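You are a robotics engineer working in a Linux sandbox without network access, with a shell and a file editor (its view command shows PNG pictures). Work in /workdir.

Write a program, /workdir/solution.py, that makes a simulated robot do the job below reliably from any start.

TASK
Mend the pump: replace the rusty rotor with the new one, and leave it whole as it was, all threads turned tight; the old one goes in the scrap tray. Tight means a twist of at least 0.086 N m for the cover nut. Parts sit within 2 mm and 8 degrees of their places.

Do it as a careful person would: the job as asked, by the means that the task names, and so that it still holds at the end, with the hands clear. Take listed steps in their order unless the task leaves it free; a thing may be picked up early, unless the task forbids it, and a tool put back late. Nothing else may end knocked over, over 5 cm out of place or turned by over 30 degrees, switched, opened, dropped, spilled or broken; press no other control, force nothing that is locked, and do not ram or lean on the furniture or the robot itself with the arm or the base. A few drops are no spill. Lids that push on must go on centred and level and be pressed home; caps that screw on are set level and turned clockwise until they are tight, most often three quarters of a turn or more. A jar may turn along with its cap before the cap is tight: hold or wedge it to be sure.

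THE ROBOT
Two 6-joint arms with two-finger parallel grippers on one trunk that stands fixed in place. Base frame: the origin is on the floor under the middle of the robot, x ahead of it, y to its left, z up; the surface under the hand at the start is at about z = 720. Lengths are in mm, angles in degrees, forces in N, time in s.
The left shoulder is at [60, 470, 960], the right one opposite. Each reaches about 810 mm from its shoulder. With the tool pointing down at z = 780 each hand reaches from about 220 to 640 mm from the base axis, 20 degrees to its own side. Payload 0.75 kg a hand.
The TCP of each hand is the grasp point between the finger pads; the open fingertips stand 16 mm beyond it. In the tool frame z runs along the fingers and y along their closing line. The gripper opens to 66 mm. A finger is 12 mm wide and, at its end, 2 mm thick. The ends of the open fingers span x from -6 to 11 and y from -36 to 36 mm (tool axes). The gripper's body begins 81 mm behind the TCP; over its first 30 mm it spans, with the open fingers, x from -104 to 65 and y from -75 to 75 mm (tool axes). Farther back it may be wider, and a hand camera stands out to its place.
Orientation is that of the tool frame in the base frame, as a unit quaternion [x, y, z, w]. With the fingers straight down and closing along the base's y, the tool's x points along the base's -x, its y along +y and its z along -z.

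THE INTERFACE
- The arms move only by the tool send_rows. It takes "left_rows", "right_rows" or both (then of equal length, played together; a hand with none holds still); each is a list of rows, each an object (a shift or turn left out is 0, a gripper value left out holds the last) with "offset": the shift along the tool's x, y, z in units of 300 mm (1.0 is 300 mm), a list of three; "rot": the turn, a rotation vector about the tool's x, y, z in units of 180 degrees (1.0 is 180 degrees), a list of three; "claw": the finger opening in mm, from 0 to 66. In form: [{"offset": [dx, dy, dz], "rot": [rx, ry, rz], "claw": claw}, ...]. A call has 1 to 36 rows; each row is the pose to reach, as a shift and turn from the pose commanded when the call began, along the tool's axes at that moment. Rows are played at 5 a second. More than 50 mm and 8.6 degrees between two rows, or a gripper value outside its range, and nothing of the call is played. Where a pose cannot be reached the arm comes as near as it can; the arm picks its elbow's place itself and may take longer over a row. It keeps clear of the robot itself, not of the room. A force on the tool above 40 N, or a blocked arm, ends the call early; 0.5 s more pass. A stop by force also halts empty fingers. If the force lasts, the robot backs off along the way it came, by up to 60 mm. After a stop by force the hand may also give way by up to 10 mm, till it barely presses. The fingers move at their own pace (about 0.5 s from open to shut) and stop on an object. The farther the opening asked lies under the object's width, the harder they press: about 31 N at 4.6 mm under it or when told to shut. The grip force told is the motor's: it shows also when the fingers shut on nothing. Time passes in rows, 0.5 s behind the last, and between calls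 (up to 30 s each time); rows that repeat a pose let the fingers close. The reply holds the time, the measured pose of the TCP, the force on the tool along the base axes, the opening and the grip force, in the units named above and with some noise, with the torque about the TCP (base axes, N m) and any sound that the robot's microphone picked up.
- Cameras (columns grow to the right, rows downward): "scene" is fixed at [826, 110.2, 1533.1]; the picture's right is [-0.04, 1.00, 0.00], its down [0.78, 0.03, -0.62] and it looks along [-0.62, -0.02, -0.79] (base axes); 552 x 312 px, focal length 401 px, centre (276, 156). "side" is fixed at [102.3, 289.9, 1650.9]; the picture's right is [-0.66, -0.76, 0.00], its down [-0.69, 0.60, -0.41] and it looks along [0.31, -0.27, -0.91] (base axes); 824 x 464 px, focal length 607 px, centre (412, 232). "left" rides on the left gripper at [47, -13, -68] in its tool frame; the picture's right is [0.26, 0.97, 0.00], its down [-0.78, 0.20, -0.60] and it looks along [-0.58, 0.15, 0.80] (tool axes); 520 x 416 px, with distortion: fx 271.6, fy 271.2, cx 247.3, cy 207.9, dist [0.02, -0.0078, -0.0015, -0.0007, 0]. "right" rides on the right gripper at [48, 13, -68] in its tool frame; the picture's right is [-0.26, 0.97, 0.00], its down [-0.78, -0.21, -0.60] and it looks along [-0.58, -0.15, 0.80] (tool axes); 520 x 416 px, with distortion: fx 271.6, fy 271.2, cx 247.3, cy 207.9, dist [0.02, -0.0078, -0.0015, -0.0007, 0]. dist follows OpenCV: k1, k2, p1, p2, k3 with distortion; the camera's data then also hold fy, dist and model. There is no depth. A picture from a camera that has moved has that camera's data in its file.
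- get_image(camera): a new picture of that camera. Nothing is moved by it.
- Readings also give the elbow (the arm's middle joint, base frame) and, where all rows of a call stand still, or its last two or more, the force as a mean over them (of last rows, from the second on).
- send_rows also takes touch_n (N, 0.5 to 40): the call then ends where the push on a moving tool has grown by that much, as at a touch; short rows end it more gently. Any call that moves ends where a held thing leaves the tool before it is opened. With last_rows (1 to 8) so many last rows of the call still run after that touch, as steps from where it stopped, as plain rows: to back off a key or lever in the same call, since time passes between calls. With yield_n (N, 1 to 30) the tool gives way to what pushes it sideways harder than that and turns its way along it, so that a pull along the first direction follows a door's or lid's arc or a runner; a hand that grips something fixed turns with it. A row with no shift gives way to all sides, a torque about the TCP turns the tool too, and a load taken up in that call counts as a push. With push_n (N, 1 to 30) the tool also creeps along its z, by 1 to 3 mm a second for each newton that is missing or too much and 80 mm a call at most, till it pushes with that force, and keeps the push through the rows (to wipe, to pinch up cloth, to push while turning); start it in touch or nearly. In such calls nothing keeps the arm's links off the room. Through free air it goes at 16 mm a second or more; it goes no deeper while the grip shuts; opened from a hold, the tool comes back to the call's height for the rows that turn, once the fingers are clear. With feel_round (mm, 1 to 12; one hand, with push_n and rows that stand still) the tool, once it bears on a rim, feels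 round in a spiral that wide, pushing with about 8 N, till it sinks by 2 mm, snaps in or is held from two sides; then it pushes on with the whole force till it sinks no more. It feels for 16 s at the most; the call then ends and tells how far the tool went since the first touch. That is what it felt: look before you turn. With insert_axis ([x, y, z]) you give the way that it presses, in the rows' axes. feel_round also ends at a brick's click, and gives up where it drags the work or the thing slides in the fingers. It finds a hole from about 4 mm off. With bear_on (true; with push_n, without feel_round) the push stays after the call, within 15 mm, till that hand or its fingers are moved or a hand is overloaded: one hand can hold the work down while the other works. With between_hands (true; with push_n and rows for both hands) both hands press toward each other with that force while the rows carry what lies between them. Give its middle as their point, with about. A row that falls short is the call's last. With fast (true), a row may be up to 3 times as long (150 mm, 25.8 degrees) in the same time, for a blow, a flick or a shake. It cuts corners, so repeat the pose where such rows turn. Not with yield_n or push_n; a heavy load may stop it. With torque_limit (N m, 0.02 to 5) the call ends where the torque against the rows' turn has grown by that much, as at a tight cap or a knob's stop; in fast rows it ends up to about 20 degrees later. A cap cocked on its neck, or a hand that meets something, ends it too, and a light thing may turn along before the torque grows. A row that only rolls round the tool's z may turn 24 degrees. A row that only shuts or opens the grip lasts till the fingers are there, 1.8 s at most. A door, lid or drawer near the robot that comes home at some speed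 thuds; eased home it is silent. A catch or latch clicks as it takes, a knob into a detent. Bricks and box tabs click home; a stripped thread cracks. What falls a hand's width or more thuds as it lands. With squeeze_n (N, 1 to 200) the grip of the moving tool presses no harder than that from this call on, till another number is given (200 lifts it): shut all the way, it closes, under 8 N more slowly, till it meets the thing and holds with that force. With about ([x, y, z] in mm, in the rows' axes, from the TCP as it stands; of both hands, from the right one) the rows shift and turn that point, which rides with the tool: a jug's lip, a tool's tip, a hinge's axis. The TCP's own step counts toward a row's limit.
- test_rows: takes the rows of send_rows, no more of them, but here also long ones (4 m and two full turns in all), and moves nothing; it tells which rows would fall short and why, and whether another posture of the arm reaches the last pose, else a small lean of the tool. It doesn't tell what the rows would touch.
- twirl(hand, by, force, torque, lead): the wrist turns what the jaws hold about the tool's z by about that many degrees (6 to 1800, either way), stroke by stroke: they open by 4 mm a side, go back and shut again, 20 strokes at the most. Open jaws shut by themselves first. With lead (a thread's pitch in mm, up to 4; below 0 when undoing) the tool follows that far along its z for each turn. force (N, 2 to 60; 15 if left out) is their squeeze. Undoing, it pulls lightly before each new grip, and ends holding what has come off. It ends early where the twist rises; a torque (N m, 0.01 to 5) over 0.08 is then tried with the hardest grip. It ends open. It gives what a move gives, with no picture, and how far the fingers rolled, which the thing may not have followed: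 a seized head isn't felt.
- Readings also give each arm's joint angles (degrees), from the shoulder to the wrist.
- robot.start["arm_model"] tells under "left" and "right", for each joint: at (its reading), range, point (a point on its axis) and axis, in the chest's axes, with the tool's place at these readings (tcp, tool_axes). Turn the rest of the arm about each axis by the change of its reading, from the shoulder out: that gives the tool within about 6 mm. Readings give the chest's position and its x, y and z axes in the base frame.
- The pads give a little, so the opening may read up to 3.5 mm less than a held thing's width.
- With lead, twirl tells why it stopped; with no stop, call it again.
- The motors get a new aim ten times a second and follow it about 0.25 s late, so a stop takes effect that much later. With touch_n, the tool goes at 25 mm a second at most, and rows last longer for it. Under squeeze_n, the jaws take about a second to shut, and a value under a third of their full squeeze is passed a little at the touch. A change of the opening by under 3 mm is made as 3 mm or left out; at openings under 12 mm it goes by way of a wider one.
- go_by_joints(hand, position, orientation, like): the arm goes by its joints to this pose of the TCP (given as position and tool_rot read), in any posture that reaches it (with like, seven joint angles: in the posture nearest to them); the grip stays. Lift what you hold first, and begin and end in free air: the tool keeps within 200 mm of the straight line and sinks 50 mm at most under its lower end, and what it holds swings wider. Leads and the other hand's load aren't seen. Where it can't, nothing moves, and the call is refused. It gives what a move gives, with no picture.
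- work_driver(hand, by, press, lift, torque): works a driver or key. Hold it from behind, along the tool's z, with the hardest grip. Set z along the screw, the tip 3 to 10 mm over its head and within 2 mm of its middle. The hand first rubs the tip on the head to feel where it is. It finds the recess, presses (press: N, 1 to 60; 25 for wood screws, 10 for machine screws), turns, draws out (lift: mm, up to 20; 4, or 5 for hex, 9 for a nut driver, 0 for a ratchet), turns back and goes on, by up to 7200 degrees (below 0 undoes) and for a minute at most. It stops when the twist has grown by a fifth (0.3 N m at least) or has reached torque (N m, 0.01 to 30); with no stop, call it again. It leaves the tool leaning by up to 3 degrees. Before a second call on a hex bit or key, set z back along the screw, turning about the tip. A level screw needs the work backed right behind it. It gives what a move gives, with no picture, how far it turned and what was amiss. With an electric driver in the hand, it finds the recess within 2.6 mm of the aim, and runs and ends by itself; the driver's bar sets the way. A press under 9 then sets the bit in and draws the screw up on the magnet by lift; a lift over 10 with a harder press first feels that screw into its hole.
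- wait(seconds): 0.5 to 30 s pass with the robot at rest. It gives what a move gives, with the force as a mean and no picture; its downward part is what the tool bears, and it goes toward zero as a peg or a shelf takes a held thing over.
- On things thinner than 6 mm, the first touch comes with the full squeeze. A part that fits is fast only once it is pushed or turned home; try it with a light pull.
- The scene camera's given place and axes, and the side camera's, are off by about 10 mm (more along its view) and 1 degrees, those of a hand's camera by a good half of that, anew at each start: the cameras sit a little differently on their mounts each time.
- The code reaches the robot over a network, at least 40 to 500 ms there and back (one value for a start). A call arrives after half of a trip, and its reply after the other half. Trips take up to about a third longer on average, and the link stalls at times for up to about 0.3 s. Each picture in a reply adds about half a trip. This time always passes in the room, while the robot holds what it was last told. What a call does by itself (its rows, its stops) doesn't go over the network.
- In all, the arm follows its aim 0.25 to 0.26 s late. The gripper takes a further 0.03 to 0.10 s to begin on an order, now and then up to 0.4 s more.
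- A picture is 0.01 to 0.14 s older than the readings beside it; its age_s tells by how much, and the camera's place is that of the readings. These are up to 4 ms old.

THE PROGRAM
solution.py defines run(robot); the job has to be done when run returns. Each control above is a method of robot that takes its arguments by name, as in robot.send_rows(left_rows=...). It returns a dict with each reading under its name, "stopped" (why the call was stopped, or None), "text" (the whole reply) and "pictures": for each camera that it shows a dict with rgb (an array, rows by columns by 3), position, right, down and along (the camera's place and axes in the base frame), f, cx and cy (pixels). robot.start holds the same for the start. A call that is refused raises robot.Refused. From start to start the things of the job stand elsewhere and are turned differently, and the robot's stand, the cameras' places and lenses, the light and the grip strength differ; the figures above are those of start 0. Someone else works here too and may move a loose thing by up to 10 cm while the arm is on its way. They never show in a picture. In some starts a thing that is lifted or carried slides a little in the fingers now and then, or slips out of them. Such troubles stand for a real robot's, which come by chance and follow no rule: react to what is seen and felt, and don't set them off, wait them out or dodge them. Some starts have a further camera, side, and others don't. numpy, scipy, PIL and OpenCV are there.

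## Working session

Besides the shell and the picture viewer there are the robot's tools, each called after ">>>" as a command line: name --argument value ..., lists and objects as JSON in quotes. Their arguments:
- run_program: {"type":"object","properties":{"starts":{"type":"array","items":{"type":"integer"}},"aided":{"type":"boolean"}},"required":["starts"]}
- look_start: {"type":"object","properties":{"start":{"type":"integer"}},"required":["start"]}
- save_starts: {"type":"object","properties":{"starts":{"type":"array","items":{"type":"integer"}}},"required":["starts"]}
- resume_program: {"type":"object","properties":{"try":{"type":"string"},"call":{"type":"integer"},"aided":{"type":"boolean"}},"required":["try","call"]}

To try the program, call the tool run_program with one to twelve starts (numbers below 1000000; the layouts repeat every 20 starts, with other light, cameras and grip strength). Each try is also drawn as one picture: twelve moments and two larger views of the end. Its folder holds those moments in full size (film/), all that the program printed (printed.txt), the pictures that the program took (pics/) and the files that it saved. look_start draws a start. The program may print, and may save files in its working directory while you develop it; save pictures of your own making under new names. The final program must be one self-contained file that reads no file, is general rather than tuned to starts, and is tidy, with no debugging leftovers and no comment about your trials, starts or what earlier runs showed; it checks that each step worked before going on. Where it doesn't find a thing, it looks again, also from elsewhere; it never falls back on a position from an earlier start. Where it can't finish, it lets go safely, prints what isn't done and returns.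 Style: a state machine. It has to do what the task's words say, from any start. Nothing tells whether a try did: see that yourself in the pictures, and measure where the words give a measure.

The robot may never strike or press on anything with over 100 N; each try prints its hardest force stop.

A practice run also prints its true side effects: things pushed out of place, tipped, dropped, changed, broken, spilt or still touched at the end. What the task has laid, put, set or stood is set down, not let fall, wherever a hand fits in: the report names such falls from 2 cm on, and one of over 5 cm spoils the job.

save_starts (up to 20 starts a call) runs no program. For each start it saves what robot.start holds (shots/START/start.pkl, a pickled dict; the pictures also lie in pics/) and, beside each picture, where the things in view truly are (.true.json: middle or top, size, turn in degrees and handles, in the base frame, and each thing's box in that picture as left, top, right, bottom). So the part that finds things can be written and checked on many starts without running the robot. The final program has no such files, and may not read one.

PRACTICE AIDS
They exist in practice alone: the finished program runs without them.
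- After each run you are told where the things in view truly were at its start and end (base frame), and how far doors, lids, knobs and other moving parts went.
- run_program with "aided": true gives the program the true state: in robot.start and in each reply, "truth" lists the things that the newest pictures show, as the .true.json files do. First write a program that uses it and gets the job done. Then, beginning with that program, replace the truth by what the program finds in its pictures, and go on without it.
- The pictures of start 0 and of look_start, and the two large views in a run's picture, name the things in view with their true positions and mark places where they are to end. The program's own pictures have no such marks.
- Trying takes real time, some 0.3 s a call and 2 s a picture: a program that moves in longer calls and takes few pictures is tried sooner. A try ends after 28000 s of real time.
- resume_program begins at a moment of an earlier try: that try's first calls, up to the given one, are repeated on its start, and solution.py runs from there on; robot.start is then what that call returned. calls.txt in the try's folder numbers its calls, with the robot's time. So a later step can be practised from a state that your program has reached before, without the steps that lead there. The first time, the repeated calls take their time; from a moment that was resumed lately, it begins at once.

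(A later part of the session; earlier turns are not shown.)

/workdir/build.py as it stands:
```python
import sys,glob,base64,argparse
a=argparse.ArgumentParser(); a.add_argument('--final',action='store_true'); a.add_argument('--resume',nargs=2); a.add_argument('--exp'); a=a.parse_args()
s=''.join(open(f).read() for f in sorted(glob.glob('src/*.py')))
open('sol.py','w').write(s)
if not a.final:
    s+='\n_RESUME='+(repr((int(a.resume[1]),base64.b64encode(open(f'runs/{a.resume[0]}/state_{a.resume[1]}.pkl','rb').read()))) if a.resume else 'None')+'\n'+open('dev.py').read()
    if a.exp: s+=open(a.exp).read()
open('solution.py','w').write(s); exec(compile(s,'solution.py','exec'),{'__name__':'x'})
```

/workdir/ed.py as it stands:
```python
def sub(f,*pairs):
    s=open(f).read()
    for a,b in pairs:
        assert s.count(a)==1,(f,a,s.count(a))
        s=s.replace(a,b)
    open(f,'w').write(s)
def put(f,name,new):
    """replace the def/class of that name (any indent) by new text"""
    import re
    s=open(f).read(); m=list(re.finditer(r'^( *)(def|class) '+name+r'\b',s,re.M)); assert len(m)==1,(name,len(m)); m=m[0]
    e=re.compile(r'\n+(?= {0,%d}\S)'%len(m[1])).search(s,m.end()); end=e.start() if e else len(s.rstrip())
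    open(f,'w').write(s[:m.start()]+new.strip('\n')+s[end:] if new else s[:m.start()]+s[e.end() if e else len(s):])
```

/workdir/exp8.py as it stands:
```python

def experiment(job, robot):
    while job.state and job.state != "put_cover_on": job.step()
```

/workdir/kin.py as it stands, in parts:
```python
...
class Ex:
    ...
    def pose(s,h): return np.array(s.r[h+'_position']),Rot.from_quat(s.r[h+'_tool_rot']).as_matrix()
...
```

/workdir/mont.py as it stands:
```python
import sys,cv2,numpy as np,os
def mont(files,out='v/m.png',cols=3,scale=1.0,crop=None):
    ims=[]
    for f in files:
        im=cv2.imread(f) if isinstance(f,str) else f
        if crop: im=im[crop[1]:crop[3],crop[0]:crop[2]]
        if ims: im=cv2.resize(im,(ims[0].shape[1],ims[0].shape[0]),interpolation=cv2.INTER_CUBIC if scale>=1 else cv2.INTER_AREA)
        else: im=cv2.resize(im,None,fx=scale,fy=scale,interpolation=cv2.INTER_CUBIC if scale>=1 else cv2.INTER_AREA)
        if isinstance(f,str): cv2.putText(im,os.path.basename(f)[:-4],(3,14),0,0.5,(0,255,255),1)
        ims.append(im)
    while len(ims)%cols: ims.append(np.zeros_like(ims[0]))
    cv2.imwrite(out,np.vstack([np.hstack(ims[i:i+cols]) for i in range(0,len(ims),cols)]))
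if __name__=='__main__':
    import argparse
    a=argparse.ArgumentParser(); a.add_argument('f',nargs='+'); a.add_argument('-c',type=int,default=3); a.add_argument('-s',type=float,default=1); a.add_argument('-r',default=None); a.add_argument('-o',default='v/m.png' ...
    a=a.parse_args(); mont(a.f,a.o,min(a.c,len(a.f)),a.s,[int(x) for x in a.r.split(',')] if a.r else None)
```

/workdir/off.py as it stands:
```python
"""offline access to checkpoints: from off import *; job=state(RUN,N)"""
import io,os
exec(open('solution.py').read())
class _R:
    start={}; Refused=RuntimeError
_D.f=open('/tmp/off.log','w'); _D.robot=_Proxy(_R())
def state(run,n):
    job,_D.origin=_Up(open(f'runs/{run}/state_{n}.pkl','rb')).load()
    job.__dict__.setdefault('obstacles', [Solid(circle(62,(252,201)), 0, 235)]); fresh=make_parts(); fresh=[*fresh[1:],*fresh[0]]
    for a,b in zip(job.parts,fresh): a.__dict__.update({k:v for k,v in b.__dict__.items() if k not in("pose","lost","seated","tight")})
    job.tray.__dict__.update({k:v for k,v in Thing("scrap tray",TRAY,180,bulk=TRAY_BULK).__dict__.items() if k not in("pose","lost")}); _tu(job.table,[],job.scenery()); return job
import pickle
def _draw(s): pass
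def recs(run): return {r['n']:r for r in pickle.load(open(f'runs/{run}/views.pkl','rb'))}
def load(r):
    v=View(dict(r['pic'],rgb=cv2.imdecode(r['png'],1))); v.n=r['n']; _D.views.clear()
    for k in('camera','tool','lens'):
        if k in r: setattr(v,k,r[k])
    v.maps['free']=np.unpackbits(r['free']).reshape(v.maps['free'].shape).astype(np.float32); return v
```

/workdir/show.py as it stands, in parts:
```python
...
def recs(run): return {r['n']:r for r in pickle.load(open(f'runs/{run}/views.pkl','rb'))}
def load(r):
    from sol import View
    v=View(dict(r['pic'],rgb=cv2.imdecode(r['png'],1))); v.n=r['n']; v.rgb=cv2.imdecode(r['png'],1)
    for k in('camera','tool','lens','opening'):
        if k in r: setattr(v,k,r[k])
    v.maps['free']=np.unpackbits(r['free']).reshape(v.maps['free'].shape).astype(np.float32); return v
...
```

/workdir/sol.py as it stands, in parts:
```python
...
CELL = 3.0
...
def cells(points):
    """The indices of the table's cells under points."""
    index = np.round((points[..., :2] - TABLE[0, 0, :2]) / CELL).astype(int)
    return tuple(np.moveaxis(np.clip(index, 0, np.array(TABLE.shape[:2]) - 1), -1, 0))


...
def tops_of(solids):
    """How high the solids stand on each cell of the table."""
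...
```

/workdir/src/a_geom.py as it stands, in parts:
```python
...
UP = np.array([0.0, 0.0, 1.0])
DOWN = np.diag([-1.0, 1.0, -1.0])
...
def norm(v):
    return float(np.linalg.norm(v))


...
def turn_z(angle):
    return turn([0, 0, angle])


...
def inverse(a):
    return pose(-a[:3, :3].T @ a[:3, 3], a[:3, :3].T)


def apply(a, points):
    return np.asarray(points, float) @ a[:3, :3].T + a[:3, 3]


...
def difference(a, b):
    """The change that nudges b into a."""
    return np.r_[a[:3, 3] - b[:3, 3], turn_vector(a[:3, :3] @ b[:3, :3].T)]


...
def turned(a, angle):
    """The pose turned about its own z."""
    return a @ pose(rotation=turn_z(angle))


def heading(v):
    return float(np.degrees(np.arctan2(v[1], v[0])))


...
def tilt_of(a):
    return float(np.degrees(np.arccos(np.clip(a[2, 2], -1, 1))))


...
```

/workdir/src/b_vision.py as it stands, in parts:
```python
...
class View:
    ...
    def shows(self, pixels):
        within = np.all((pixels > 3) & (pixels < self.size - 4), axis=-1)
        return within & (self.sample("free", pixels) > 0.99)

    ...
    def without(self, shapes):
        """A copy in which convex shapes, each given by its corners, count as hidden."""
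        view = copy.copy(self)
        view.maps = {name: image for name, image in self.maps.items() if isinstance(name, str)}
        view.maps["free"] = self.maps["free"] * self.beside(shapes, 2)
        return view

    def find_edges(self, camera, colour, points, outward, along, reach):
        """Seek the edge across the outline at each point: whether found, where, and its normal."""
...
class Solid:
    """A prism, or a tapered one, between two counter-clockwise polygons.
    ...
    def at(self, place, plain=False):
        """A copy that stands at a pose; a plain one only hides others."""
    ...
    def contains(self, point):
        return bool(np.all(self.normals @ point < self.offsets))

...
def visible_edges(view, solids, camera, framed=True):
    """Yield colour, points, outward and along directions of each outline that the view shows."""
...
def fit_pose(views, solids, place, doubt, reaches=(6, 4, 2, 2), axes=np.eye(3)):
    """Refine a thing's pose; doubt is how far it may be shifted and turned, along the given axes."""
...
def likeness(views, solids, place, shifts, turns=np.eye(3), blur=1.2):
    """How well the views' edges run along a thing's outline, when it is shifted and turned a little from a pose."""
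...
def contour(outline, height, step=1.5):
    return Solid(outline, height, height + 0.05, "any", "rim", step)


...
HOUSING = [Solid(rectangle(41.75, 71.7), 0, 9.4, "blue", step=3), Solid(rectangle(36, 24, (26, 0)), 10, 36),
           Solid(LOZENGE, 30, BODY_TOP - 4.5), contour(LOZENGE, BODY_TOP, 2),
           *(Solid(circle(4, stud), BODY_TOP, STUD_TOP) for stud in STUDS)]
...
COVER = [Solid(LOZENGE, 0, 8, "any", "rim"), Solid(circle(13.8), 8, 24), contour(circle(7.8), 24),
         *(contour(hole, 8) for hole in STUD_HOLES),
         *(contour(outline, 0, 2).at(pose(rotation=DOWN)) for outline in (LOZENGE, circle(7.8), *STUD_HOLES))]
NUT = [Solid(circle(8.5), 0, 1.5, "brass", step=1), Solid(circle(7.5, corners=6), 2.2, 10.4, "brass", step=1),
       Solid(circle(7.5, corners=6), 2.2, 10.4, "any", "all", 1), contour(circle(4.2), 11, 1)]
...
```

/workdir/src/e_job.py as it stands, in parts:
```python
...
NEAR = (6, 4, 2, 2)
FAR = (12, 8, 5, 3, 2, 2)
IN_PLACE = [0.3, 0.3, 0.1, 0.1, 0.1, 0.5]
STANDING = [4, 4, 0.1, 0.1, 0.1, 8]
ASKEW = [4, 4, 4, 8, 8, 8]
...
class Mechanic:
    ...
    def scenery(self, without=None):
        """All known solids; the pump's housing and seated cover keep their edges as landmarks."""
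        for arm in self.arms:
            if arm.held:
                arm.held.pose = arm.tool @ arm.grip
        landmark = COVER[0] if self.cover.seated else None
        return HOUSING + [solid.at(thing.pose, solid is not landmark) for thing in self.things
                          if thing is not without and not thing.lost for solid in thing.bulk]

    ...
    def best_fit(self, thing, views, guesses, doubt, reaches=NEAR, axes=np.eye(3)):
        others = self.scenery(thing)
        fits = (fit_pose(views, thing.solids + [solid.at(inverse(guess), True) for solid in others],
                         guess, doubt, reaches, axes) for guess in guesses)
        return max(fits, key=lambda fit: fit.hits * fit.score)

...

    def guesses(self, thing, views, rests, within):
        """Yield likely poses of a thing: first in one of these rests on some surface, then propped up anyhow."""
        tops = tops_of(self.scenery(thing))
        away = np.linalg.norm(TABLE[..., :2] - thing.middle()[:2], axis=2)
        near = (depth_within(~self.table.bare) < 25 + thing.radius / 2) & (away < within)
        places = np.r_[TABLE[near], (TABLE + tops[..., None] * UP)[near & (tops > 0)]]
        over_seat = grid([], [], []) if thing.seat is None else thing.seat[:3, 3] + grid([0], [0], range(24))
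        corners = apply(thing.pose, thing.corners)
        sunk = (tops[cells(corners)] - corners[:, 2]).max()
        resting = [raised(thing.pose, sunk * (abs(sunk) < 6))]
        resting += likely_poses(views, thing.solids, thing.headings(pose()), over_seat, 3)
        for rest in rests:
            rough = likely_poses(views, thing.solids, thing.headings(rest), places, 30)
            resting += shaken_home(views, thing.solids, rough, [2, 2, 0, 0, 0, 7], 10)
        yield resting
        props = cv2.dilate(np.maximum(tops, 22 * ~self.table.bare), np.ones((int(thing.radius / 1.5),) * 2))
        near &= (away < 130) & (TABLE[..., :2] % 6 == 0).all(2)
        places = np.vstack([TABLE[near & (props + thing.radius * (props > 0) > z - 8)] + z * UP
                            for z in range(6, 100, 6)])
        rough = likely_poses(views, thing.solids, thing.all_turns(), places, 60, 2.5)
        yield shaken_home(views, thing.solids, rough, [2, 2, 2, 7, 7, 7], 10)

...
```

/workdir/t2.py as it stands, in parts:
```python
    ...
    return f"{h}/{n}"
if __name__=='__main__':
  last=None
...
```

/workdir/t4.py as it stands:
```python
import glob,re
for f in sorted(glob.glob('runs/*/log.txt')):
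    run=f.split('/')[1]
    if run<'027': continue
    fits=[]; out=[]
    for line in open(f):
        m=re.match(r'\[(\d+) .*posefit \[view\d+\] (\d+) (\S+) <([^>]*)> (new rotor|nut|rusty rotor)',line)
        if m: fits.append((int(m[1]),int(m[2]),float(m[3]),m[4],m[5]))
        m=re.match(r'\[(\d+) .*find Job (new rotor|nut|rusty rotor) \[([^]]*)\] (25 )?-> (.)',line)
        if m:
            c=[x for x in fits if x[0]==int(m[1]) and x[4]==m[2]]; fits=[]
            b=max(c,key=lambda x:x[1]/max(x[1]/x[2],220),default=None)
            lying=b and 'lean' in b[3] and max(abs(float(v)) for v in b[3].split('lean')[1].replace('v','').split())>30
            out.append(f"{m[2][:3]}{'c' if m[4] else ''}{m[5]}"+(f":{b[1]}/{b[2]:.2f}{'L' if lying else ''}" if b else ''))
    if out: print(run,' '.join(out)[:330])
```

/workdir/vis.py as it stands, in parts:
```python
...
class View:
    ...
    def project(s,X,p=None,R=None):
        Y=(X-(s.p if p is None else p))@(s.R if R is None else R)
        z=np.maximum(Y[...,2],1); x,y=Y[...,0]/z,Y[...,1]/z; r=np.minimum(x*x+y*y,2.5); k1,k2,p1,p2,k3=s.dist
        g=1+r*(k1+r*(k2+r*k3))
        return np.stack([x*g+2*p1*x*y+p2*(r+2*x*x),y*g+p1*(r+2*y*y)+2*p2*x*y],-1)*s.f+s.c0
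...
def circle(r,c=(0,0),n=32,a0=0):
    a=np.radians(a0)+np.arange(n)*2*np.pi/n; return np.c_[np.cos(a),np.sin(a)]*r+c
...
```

```bash
cd /workdir && python - <<'EOF'
from ed import *
sub('src/b_vision.py',
 ('''NUT = [Solid(circle(8.5)''','''BOSS = [*(solid.at(pose(), True) for solid in COVER[:2]), COVER[2], contour(circle(13.8), 24)]
NUT = [Solid(circle(8.5)'''))
sub('src/e_job.py',
 ('''        """All known solids; the pump's housing and seated cover keep their edges as landmarks."""''',
  '''        """All known solids; the seated cover and the housing, unless a lost cover may hide it, are landmarks."""'''),
 ('''        return HOUSING + [solid.at(thing.pose, solid is not landmark) for thing in self.things
''','''        housing = [solid.at(pose(), solid.flat and self.cover.lost) for solid in HOUSING]
        return housing + [solid.at(thing.pose, solid is not landmark) for thing in self.things
'''))
put('src/e_job.py','find','''
    def merit(self, thing, views, fit):
        """How well a fit shows a thing; 0 if it would be sunk in the table or the pump, or hang in the air."""
        corners, core = apply(fit.pose, thing.corners), apply(fit.pose, np.outer((1, 1.7), thing.centre))
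        if corners[:, 2].min() < -4 or any(solid.contains(point) for solid in HOUSING[:3] for point in core):
            return 0
        if (corners[:, 2] - self.props(thing, 8)[cells(corners)]).min() > 8:
            return 0
        hits = fit.hits
        if thing is self.cover:  # its outline is the same from both sides, so its boss has to tell
            boss = fit_pose(views, BOSS, fit.pose, IN_PLACE, (2,))
            hits += boss.hits - boss.visible / 4
        return hits / max(fit.visible, 220)

    def find(self, thing, views, within=np.inf, upright=False):
        """Search views for a thing, up to some distance from where it was; tells whether it shows."""
        others = [part for part in self.parts if part not in (thing, self.cover) and not part.lost]
        views = [view.without([apply(part.pose, part.corners) for part in others]) for view in views]
        best, best_merit = None, thing.least_score
        for guesses in self.guesses(thing, views, thing.rests[:1] if upright else thing.rests, within):
            for guess in guesses + [guess @ pose(8 * UP, DOWN) for guess in guesses if thing is self.cover]:
                fit = self.best_fit(thing, views, [guess], STANDING, NEAR[1:])
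                askew = self.best_fit(thing, views, [fit.pose], ASKEW, FAR[1:])
                merits = self.merit(thing, views, fit), self.merit(thing, views, askew) - 0.05
                change = difference(askew.pose, fit.pose)
                if max(merits) > best_merit:
                    propped = merits[1] > merits[0] + 0.05 and (change[2] > 3 or norm(change[3:5]) > 5)
                    best, best_merit = (askew if propped else fit).pose, max(merits)
            if upright or best_merit > thing.least_score + 0.1:
                break
        if best is not None:
            thing.pose = turned(best, 180 * (thing is self.cover and best[:3, 0] @ thing.pose[:3, 0] < 0))
        return best is not None
''')
sub('src/e_job.py',
 ('''        props = cv2.dilate(np.maximum(tops, 22 * ~self.table.bare), np.ones((int(thing.radius / 1.5),) * 2))
''','''        props = self.props(thing, thing.radius)
'''),
 ('''    def guesses(self, thing, views, rests, within):''','''    def props(self, thing, within):
        """How high whatever might bear a thing stands, up to some distance from each cell of the table."""
        tops = np.maximum(tops_of(self.scenery(thing)), 22 * ~self.table.bare)
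        return cv2.dilate(tops, np.ones((int(2 * within / CELL),) * 2))

    def guesses(self, thing, views, rests, within):'''))
EOF
python lint.py; python build.py --resume 040_start150 280; cat > t5.py <<'EOF'
exec(open('t2.py').read().split("if __name__")[0])
import time
for run,k,ns in (('040_start150',282,(285,287,289,291)),('040_start150',299,(293,295,297,299)),('031_start114',307,(301,303,305,307)),('029_start89',351,(345,347,349,351))):
    R=recs(run); job=state(run,k); views=[load(R[i]) for i in ns]; job.cover.lost=True; job.cover.seated=False
    t=time.time(); ok=job.find(job.cover,views); p=job.cover.pose
    print(run,ok,p[:3,3],tilt_of(p),time.time()-t,[round(job.merit(job.cover,views,job.best_fit(job.cover,views,[g],ASKEW)),2) for g in (p,p@pose(8*UP,DOWN))])
EOF
python t5.py
```

```text
unknown attrs ['start', 'send_rows', 'Refused', 'go_by_joints', 'get_image']
unused defs []
unused attrs []
long []
040_start150 True [-0.1 -0.2 53.4] 1.5454469914822053 98.70136141777039 [0.98, 0]
040_start150 True [-0.  -0.2 53.6] 1.5179263321681378 17.960729598999023 [1.1, 0]
031_start114 True [ 0.1  0.1 53.7] 0.19939097671301162 17.53525686264038 [1.06, 0]
029_start89 True [-75.4 -85.1  24. ] 179.98776039981522 25.59337067604065 [0.82, 0.69]
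```

>>> resume_program --try "040_start150" --call 280 --aided true

```text
start 150: the program ran to its end; ended at 1241 s after 446 calls; force stops 0; side effects: none; picture: runs/041_start150/film.png
truly, at the start (base frame, mm): rotor middle [425.0, -41.0, 751.0], turned 122.0 degrees; pump cover middle [320.0, 70.0, 786.0], turned -90.0 degrees; cover nut middle [320.0, 118.0, 788.0], turned -90.0 degrees; cover nut middle [320.0, 22.0, 788.0], turned -90.0 degrees; rusty rotor middle [320.0, 70.0, 781.0], turned -90.0 degrees; scrap top [360.0, 240.0, 724.0], turned -90.0 degrees; kitchen roll middle [570.0, 270.0, 835.0], turned 90.0 degrees; rotor rest middle [390.0, -100.0, 731.0], turned -90.0 degrees; scrap tray middle [360.0, 240.0, 735.0], turned -90.0 degrees; leaflet middle [584.0, -12.0, 853.0], turned -90.0 degrees; folded blue shorts middle [279.0, -412.0, 744.0], turned -89.0 degrees; oil can middle [770.0, 270.0, 813.0], turned 160.0 degrees; folded blue shorts middle [283.0, -408.0, 728.0], turned -91.0 degrees
truly, at the end (base frame, mm): rotor middle [320.0, 70.0, 781.0], turned -179.0 degrees; pump cover middle [320.0, 70.0, 786.0], turned -90.0 degrees; cover nut middle [320.0, 118.0, 788.0], turned -150.0 degrees; cover nut middle [320.0, 22.0, 788.0], turned 151.0 degrees; rusty rotor middle [363.0, 244.0, 755.0], turned -136.0 degrees; scrap top [360.0, 240.0, 724.0], turned -90.0 degrees; folded blue shorts middle [279.0, -412.0, 744.0], turned -89.0 degrees; folded blue shorts middle [283.0, -408.0, 728.0], turned -91.0 degrees; scrap tray middle [360.0, 240.0, 735.0], turned -90.0 degrees; kitchen roll middle [570.0, 270.0, 835.0], turned 90.0 degrees; rotor rest middle [390.0, -100.0, 731.0], turned -90.0 degrees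; wooden stool middle [698.0, -458.0, 930.0], turned 90.0 degrees
A nut is turned to 0.17 N m.
A nut is turned to 0.17 N m.
The pump is mended.
```

```bash
cd /workdir; ls runs | tail -2; ls runs/040_start154 | grep state_ | tr '\n' ' '
```

```text
040_start211
041_start150
state_0.pkl state_158.pkl state_168.pkl state_267.pkl state_276.pkl state_306.pkl state_316.pkl state_349.pkl state_358.pkl state_364.pkl state_366.pkl state_445.pkl state_467.pkl state_469.pkl state_49.pkl state_501.pkl state_559.pkl state_567.pkl state_57.pkl state_614.pkl state_622.pkl state_725.pkl state_735.pkl state_852.pkl state_862.pkl 
```

```bash
cd /workdir && mkdir -p bak/v9 && cp src/*.py bak/v9/ && python build.py --resume 040_start154 364 --exp exp8.py
```

```text
(no output)
```

>>> resume_program --try "040_start154" --call 364 --aided true

```text
start 154: the program ran to its end; ended at 929 s after 67 calls; force stops 0; side effects: none; picture: runs/042_start154/film.png
truly, at the start (base frame, mm): rotor middle [384.0, -250.0, 751.0], turned -54.0 degrees; pump cover middle [370.0, -30.0, 786.0], turned -90.0 degrees; cover nut middle [370.0, 18.0, 788.0], turned -90.0 degrees; cover nut middle [370.0, -78.0, 788.0], turned -90.0 degrees; rusty rotor middle [370.0, -30.0, 781.0], turned -90.0 degrees; scrap top [410.0, 140.0, 724.0], turned -90.0 degrees; scrap tray middle [410.0, 140.0, 735.0], turned -90.0 degrees; kitchen roll middle [620.0, 170.0, 835.0], turned 90.0 degrees; rotor rest middle [440.0, -200.0, 731.0], turned -90.0 degrees; leaflet middle [634.0, -112.0, 853.0], turned -90.0 degrees; folded blue shorts middle [329.0, -512.0, 744.0], turned -89.0 degrees; folded blue shorts middle [333.0, -508.0, 728.0], turned -91.0 degrees; oil can middle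 [820.0, 170.0, 813.0], turned 160.0 degrees
truly, at the end (base frame, mm): outer rotor ring middle [370.0, -27.0, 767.0], turned -91.0 degrees; rotor middle [367.0, -244.0, 733.0], turned -105.0 degrees; pump cover middle [288.0, -171.0, 732.0], turned -45.0 degrees; cover nut middle [287.0, 107.0, 725.0], turned 15.0 degrees; cover nut middle [368.0, -144.0, 725.0], turned 59.0 degrees; rusty rotor middle [411.0, 145.0, 755.0], turned 45.0 degrees; scrap top [410.0, 140.0, 724.0], turned -90.0 degrees; folded blue shorts middle [329.0, -512.0, 744.0], turned -89.0 degrees; folded blue shorts middle [333.0, -508.0, 728.0], turned -91.0 degrees; rotor rest middle [440.0, -200.0, 731.0], turned -90.0 degrees; scrap tray middle [410.0, 140.0, 735.0], turned -90.0 degrees; kitchen roll middle [620.0, 170.0, 835.0], turned 90.0 degrees
Stopped, as the new rotor is nowhere to be seen. Not done: fit new rotor, put cover on, put nut on
```

```bash
cd /workdir; python t4.py | tail -1; ls -la runs/042_start154/views.pkl; grep -E "find Job|look_round|TRUTH rotor|STATE" runs/042_start154/log.txt | sed -E 's/  +/ /g' | cut -c1-150 | head -40
```

```text
042_start154 newF:229/0.55L newF:221/0.50 newF:94/0.60L newF newF:434/0.51L newT:354/0.58L newcF:230/0.51L
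-rw-r--r-- 1 agent agent 8851313 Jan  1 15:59 runs/042_start154/views.pkl
[364 0s] === STATE recover
[366 647s] === STATE check
[375 660s] look_round Job right [0 0 170] -> [view369 view371 view373 view375]
[375 660s] find Job new rotor [view369 view371 view373 view375] -> False
[383 699s] look_round Job right [ 10.92 -170.49 160. ] -> [view377 view379 view381 view383]
[383 699s] find Job new rotor [view377 view379 view381 view383 view369 view371] -> False
[391 738s] look_round Job right [ -30.19 -150.97 190. ] -> [view385 view387 view389 view391]
[391 738s] find Job new rotor [view385 view387 view389 view391 view377 view379] -> False
[402 786s] look_round Job left [-30.19 150.97 190. ] -> [view396 view398 view400 view402]
[402 786s] find Job new rotor [view396 view398 view400 view402 view385 view387] -> False
[410 826s] look_round Job left [-100. 0. 200.] -> [view404 view406 view408 view410]
[410 826s] find Job new rotor [view404 view406 view408 view410 view396 view398] -> False
[418 865s] look_round Job left [ 90. 0. 200.] -> [view412 view414 view416 view418]
[418 865s] find Job new rotor [view412 view414 view416 view418 view404 view406] -> True
[429 914s] look_round Job right [ 57.84 -187.13 165. ] -> [view423 view425 view427 view429]
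[429 914s] find Job new rotor [view423 view425 view427 view429] 25 -> False
[429 914s] === STATE finish
```

```bash
cd /workdir && python show.py 042_start154 377 379 381 383 385 387 -n 1 2>&1 | tail -3; sed -n 20,40p show.py; grep -E "posefit.*new rotor" runs/042_start154/log.txt | sed -E 's/  +/ /g' | cut -c1-130
```

```text
usage: show.py [-h] [-c C] [-s S] [-r R] [-n] run [ns ...]
show.py: error: unrecognized arguments: 1
if __name__=='__main__':
    import argparse
    a=argparse.ArgumentParser(); a.add_argument('run'); a.add_argument('ns',nargs='*'); a.add_argument('-c',type=int,default=3); a.add_argument('-s',type=float,default=1); a.add_argument('-r'); a.add_argument('-n',action='store_true'); a=a.parse_args()
    R=recs(a.run); ns=[]
    for n in a.ns: ns+=[m for m in R if int(n.split(':')[0])<=m<=int(n.split(':')[-1])]
    if not ns: print(list(R))
    else: mont([img(R[n],a.s,[int(x) for x in a.r.split(',')] if a.r else None,not a.n) for n in ns],cols=min(a.c,len(ns)))
[375 660s] posefit [view375] 55 0.53 <181.5 -135.6 18.4 yaw -23 lean -33.5 -54.3 v> new rotor [ 0.19 -0.02 0. 0. -0. 0.1 ]
[375 660s] posefit [view375] 230 0.51 <54.5 -176.9 -12.6 yaw 83 lean -2.5 44.9> new rotor [-0.65 -0.17 -0. 0.02 0.01 -3.03]
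[375 660s] posefit [view375] 229 0.55 <54.4 -178.9 -15.1 yaw 97 lean -0.3 45.3> new rotor [-0.14 -2. -2.54 -0.59 8.74 5.56]
[375 660s] posefit [view375] 99 0.50 <82.4 -266.9 41.8 yaw -158 lean -14.1 56.5> new rotor [-1.67 -0.99 -0. -0.01 -0.01 -5.48]
[375 660s] posefit [view375] 227 0.50 <55.3 -178.1 -13.2 yaw 83 lean -3.6 45.2> new rotor [ 0.15 0.61 -0. 0.02 0.01 -2.32]
[375 660s] posefit [view375] 248 0.55 <55.7 -178.2 -15.0 yaw 85 lean -3.8 43.7> new rotor [ 0.48 -0.11 -1.82 1.36 1.18 1.44]
[383 699s] posefit [view375] 221 0.50 <185.2 -144.7 -4.0 yaw 60 lean 7.9 -1.4> new rotor [-0.48 1.17 -3.96 1.48 7.9 1.47]
[391 738s] posefit [view375] 94 0.60 <-15.5 214.2 17.4 yaw 30 lean 5.7 -64.8 v> new rotor [ -2.33 -2.93 -1.05 -13.2 -3.25 -1.94]
[410 826s] posefit [view391] 434 0.51 <-33.1 -210.1 13.9 yaw -82 lean -79.7 2.6 v> new rotor [-0.11 -1.03 -4.51 -2.15 -0.91 -0.62]
[410 826s] posefit [view391] 431 0.51 <-33.1 -209.8 14.0 yaw -83 lean -79.7 2.7 v> new rotor [-0.22 -1.6 -4.42 -0.78 -1.05 0.09]
[418 865s] posefit [view402] 327 0.52 <-32.6 -203.8 18.4 yaw -81 lean -78.8 2.0 v> new rotor [-0.28 2.67 -0.02 0. 0.01 -3.6 ]
[418 865s] posefit [view402] 354 0.58 <-33.4 -205.7 15.4 yaw -87 lean -75.2 6.3 v> new rotor [-0.78 -1.85 -2.97 7.95 1.75 -6.15]
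[418 865s] posefit [view402] 249 0.55 <101.6 -299.8 20.6 yaw 169 lean -31.2 47.7> new rotor [ 2.08 1.14 -0. 0.01 0. 3.9 ]
[418 865s] posefit [view402] 252 0.58 <101.5 -300.8 19.9 yaw 164 lean -23.4 52.5> new rotor [-0.13 -0.99 -0.67 -0.13 4.31 -6.53]
[418 865s] posefit [view402] 343 0.52 <-26.9 -231.3 -12.6 yaw 3 lean 56.9 24.9> new rotor [-2.41 1.06 0.97 0.19 2.7 -5.64]
[418 865s] posefit [view402] 336 0.51 <-25.3 -229.4 -9.8 yaw 115 lean 55.3 26.9> new rotor [-0.95 -0.88 -0.01 -0. 0. -1.71]
[418 865s] posefit [view402] 335 0.51 <-27.4 -229.1 -10.4 yaw 111 lean 59.8 23.0> new rotor [-2.08 0.23 -0.6 1.15 2.49 -3.75]
[418 865s] posefit [view402] 253 0.57 <63.9 -311.0 11.5 yaw 141 lean 19.5 51.9> new rotor [ 1.49 -0.08 -1.89 3.3 1.44 1.55]
[418 865s] posefit [view402] 338 0.51 <-21.9 -231.6 -13.0 yaw 120 lean 48.6 30.3> new rotor [-0.31 -0.02 -0. -0. 0. -1.16]
[418 865s] posefit [view402] 335 0.50 <-25.3 -230.8 -12.4 yaw 115 lean 54.5 26.2> new rotor [-3.44 0.81 0.59 -1.07 3.08 -5.16]
[429 914s] posefit [view429] 230 0.51 <65.8 -316.5 16.7 yaw 61 lean 8.5 41.0> new rotor [ 0.11 -4.31 -3.96 -3.41 -1.32 0.82]
```

View /workdir/v/m.png

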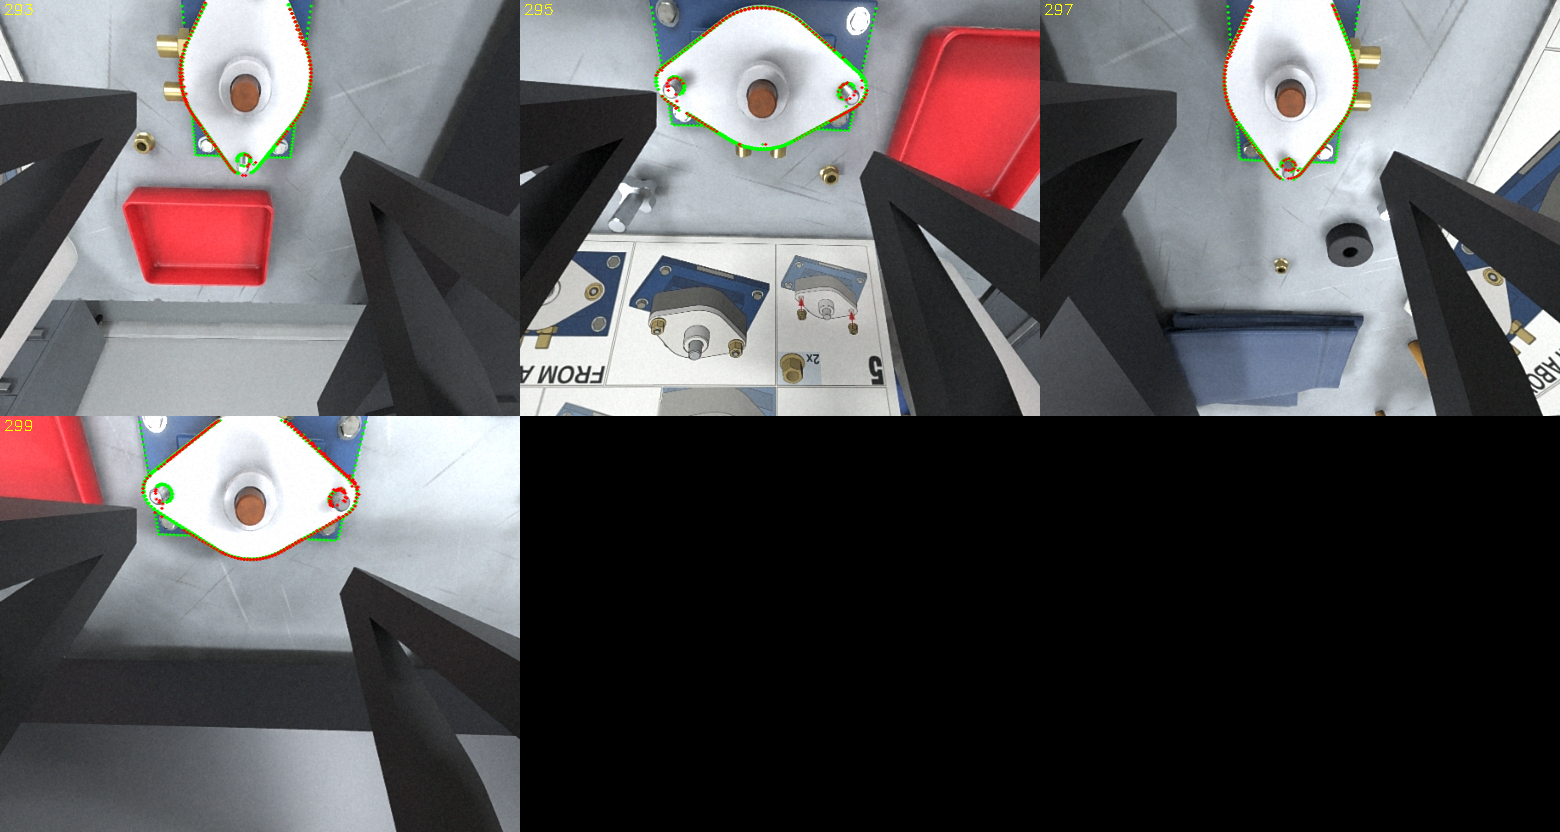

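```bash
cd /workdir && python show.py 042_start154 377 379 381 383 385 387 -n
```

```text
(no output)
```

View /workdir/v/m.png

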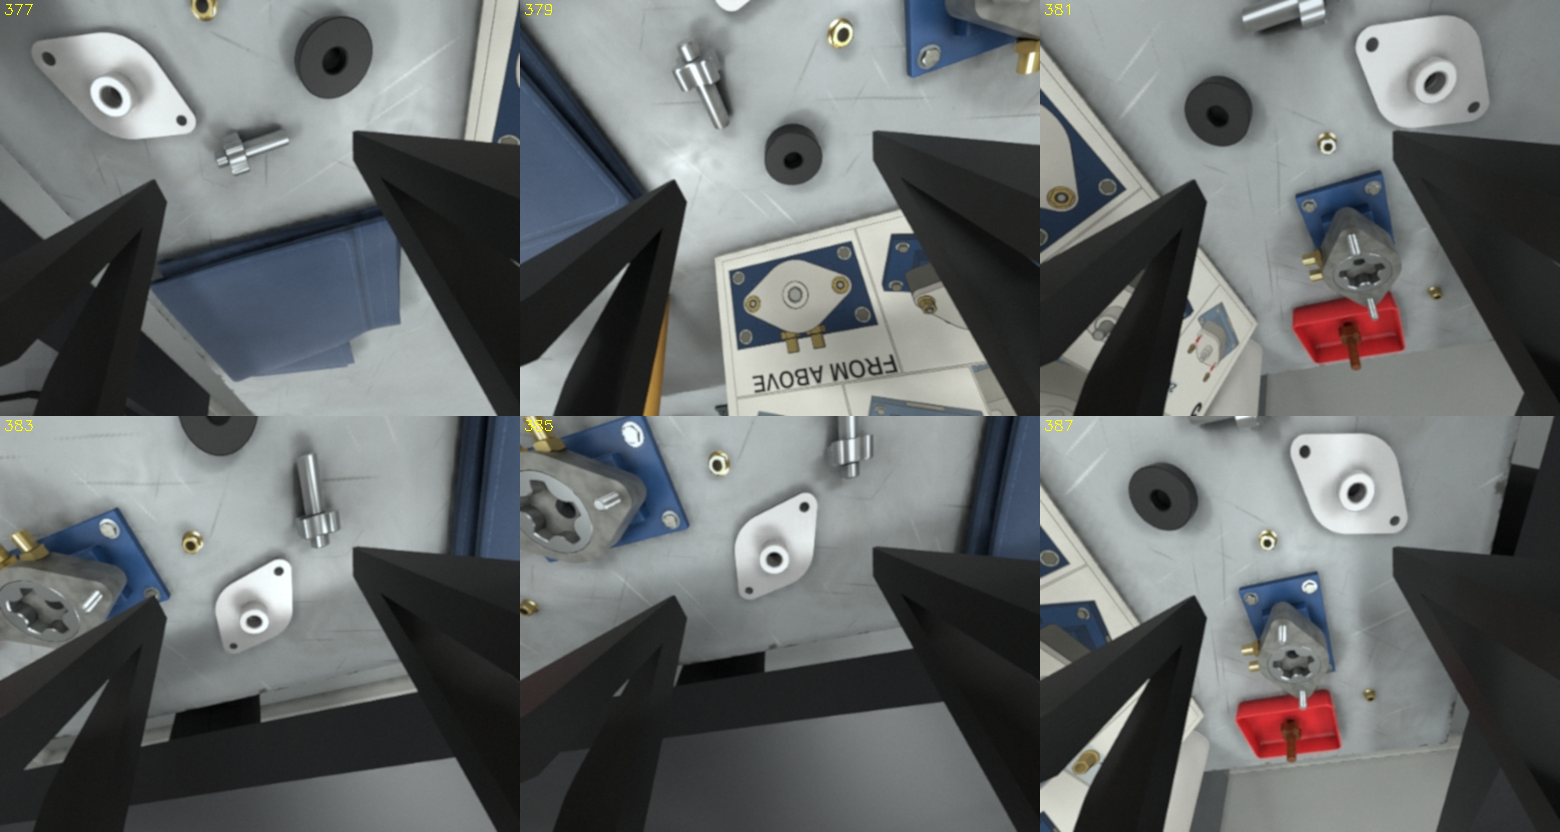

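```bash
cd /workdir && cp runs/042_start154/views.pkl bak/views_042_154.pkl && cat > t6.py <<'EOF'
exec(open('t2.py').read().split("if __name__")[0])
from mont import mont
R=recs('042_start154'); job=state('042_start154',366); ns=(377,379,381,383); views=[load(R[i]) for i in ns]; th=job.new
rest=th.rests[1]; c=np.array([-3,-214,0.])
gs=[pose(c+[dx,0,0],turn_z(y))@rest for y in (-15,165) for dx in (0,)]
for g in gs:
    f=job.best_fit(th,views,[g],STANDING,NEAR[1:]); a=job.best_fit(th,views,[f.pose],ASKEW,FAR[1:]); print(apply(g,th.centre),f.hits,f.score,apply(f.pose,th.centre),a.hits,a.score,apply(a.pose,th.centre),tilt_of(a.pose))
    print('  single',[round(job.best_fit(th,[v],[f.pose],STANDING,NEAR[1:]).score,2) for v in views], 'likeness',likeness(views,th.solids,f.pose,np.zeros((1,3))))
f=job.best_fit(th,views,gs,STANDING,NEAR[1:]); ims=[]
for v in views:
    k=5; cen=v.project(apply(f.pose,th.centre)); x0,y0=(np.clip(cen-55,0,v.size-110)).astype(int)
    im=np.clip(v.maps['light'],0,255).astype(np.uint8)[y0:y0+110,x0:x0+110]; im=cv2.cvtColor(cv2.resize(im,None,fx=k,fy=k,interpolation=cv2.INTER_CUBIC),cv2.COLOR_GRAY2BGR)
    cam=inverse(f.pose)@v.camera
    for col,p,o,a in visible_edges(v,th.solids,cam):
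        fd,px,nr=v.find_edges(cam,col,p,o,a,2); uv=v.project(p,cam); ok=fd&(np.abs(((uv-px)*nr).sum(1))<1)
        for u,g in zip(uv,ok): cv2.circle(im,tuple(np.round((u-[x0,y0]+.5)*k-.5).astype(int)),2,(0,255,0) if g else (0,0,255),-1)
    ims.append(im)
mont(ims,cols=2)
EOF
python t6.py
```

```text
[  -3.  -214.    12.5] 297 0.40463215258855584 [  -3.3 -212.7   12.5] 343 0.498546511627907 [  -3.2 -213.4   11. ] 98.82521576168658
  single [0.58, 0.46, 0.46, 0.46] likeness [0.2]
[  -3.  -214.    12.5] 183 0.2524137931034483 [  -3.  -214.2   12.5] 207 0.28789986091794156 [  -3.1 -214.7   14.4] 97.34831955787624
  single [0.26, 0.29, 0.36, 0.27] likeness [0.]
```

View /workdir/v/m.png

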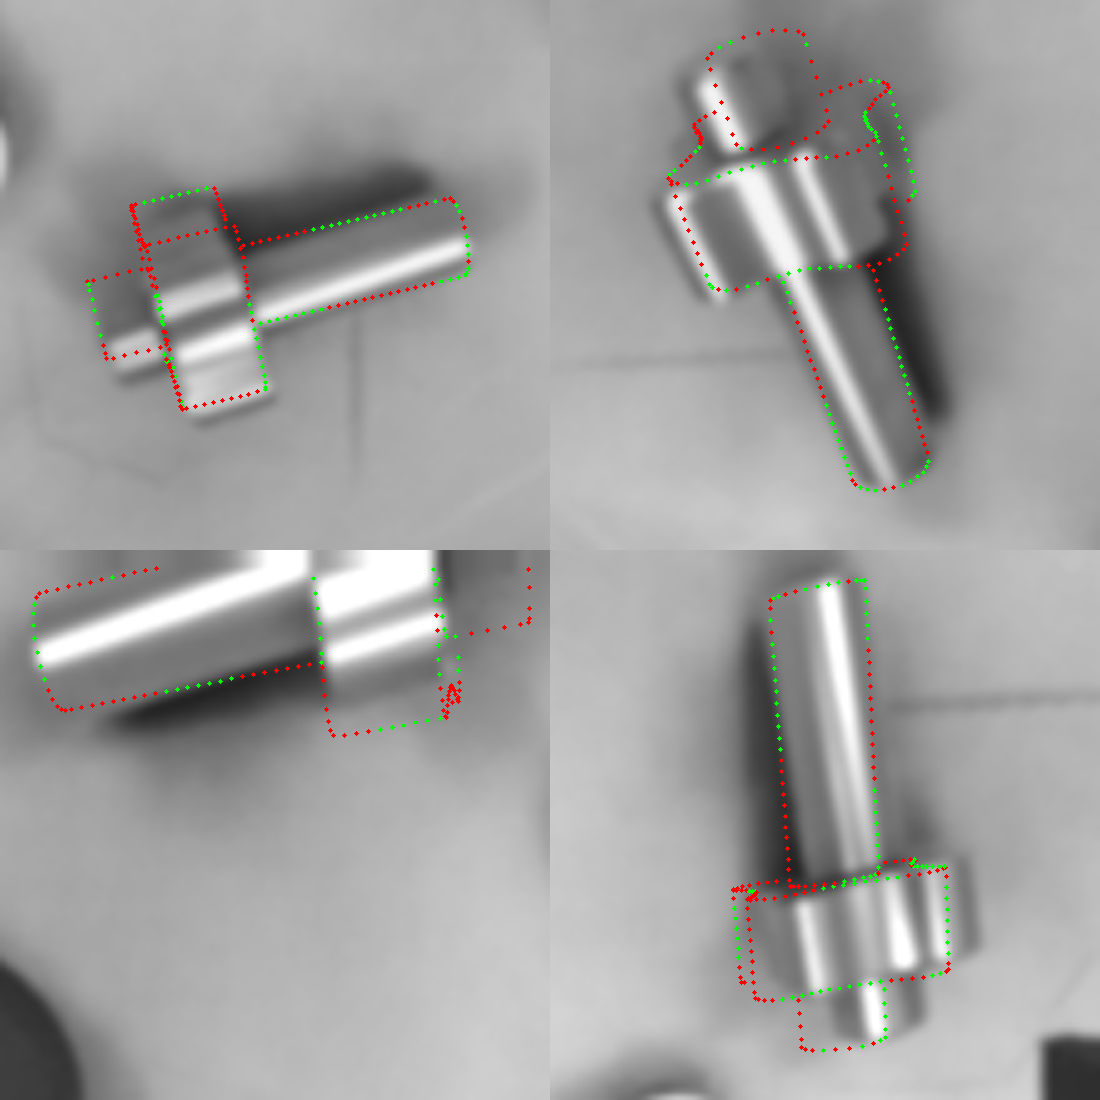

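```bash
cd /workdir && cat > t7.py <<'EOF'
exec(open('t2.py').read().split("if __name__")[0])
import time
from mont import mont
def overlay(views,th,P):
    ims=[]
    for v in views:
        k=4; cen=v.project(apply(P,th.centre)); x0,y0=(np.clip(cen-55,0,v.size-110)).astype(int)
        im=np.clip(v.maps['light'],0,255).astype(np.uint8)[y0:y0+110,x0:x0+110]; im=cv2.cvtColor(cv2.resize(im,None,fx=k,fy=k,interpolation=cv2.INTER_CUBIC),cv2.COLOR_GRAY2BGR)
        cam=inverse(P)@v.camera
        for col,p,o,a in visible_edges(v,th.solids,cam):
            fd,px,nr=v.find_edges(cam,col,p,o,a,2); uv=v.project(p,cam); ok=fd&(np.abs(((uv-px)*nr).sum(1))<1)
            for u,g,f in zip(uv,ok,fd): cv2.circle(im,tuple(np.round((u-[x0,y0]+.5)*k-.5).astype(int)),1,(0,255,0) if g else (0,0,255) if f else (255,0,0),-1)
        ims.append(im)
    mont(ims,cols=2)
if __name__=='__main__':
  R=recs('042_start154'); job=state('042_start154',366); ns=(377,379,381,383); views=[load(R[i]) for i in ns]; th=job.new
  rest=th.rests[1]; c=np.array([-3,-214,0.]); out=[]
  t=time.time()
  for y in range(-21,0,3):
    for dy in (-3,-1.5,0,1.5,3):
        g=pose(c+[0,dy,0],turn_z(y))@rest
        f=fit_pose(views,th.solids,g,STANDING,(2,2,2)); out.append((f.score,f.hits,y,dy,f.pose))
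  print(time.time()-t)
  out.sort(key=lambda o:-o[0])
  for s,h,y,dy,P in out[:8]: print(round(s,2),h,y,dy,apply(P,th.centre),round(heading(P[:3,2]),1),likeness(views,th.solids,P,np.zeros((1,3)))[0].round(3))
  a=fit_pose(views,th.solids,out[0][4],ASKEW,(2,2,2)); print(a.score,apply(a.pose,th.centre),tilt_of(a.pose))
  overlay(views,th,out[0][4])
EOF
python t7.py
```

```text
0.9401557445526123
0.59 427 -9 -3 [  -3.5 -215.1   12.5] -4.2 0.239
0.56 381 -6 -3 [  -3.5 -215.    12.5] -3.6 0.25
0.55 376 -6 -1.5 [  -3.6 -214.8   12.5] -3.6 0.254
0.55 371 -3 -3 [  -3.5 -215.    12.5] -3.2 0.249
0.54 365 -3 -1.5 [  -3.5 -214.8   12.5] -3.3 0.253
0.52 375 -9 -1.5 [  -3.5 -214.6   12.5] -4.5 0.252
0.51 350 -3 0 [  -3.5 -214.5   12.5] -3.0 0.251
0.47 346 -9 0 [  -3.6 -213.4   12.5] -6.9 0.204
0.5454545454545454 [  -3.6 -214.7   12.3] 100.71176657346295
```

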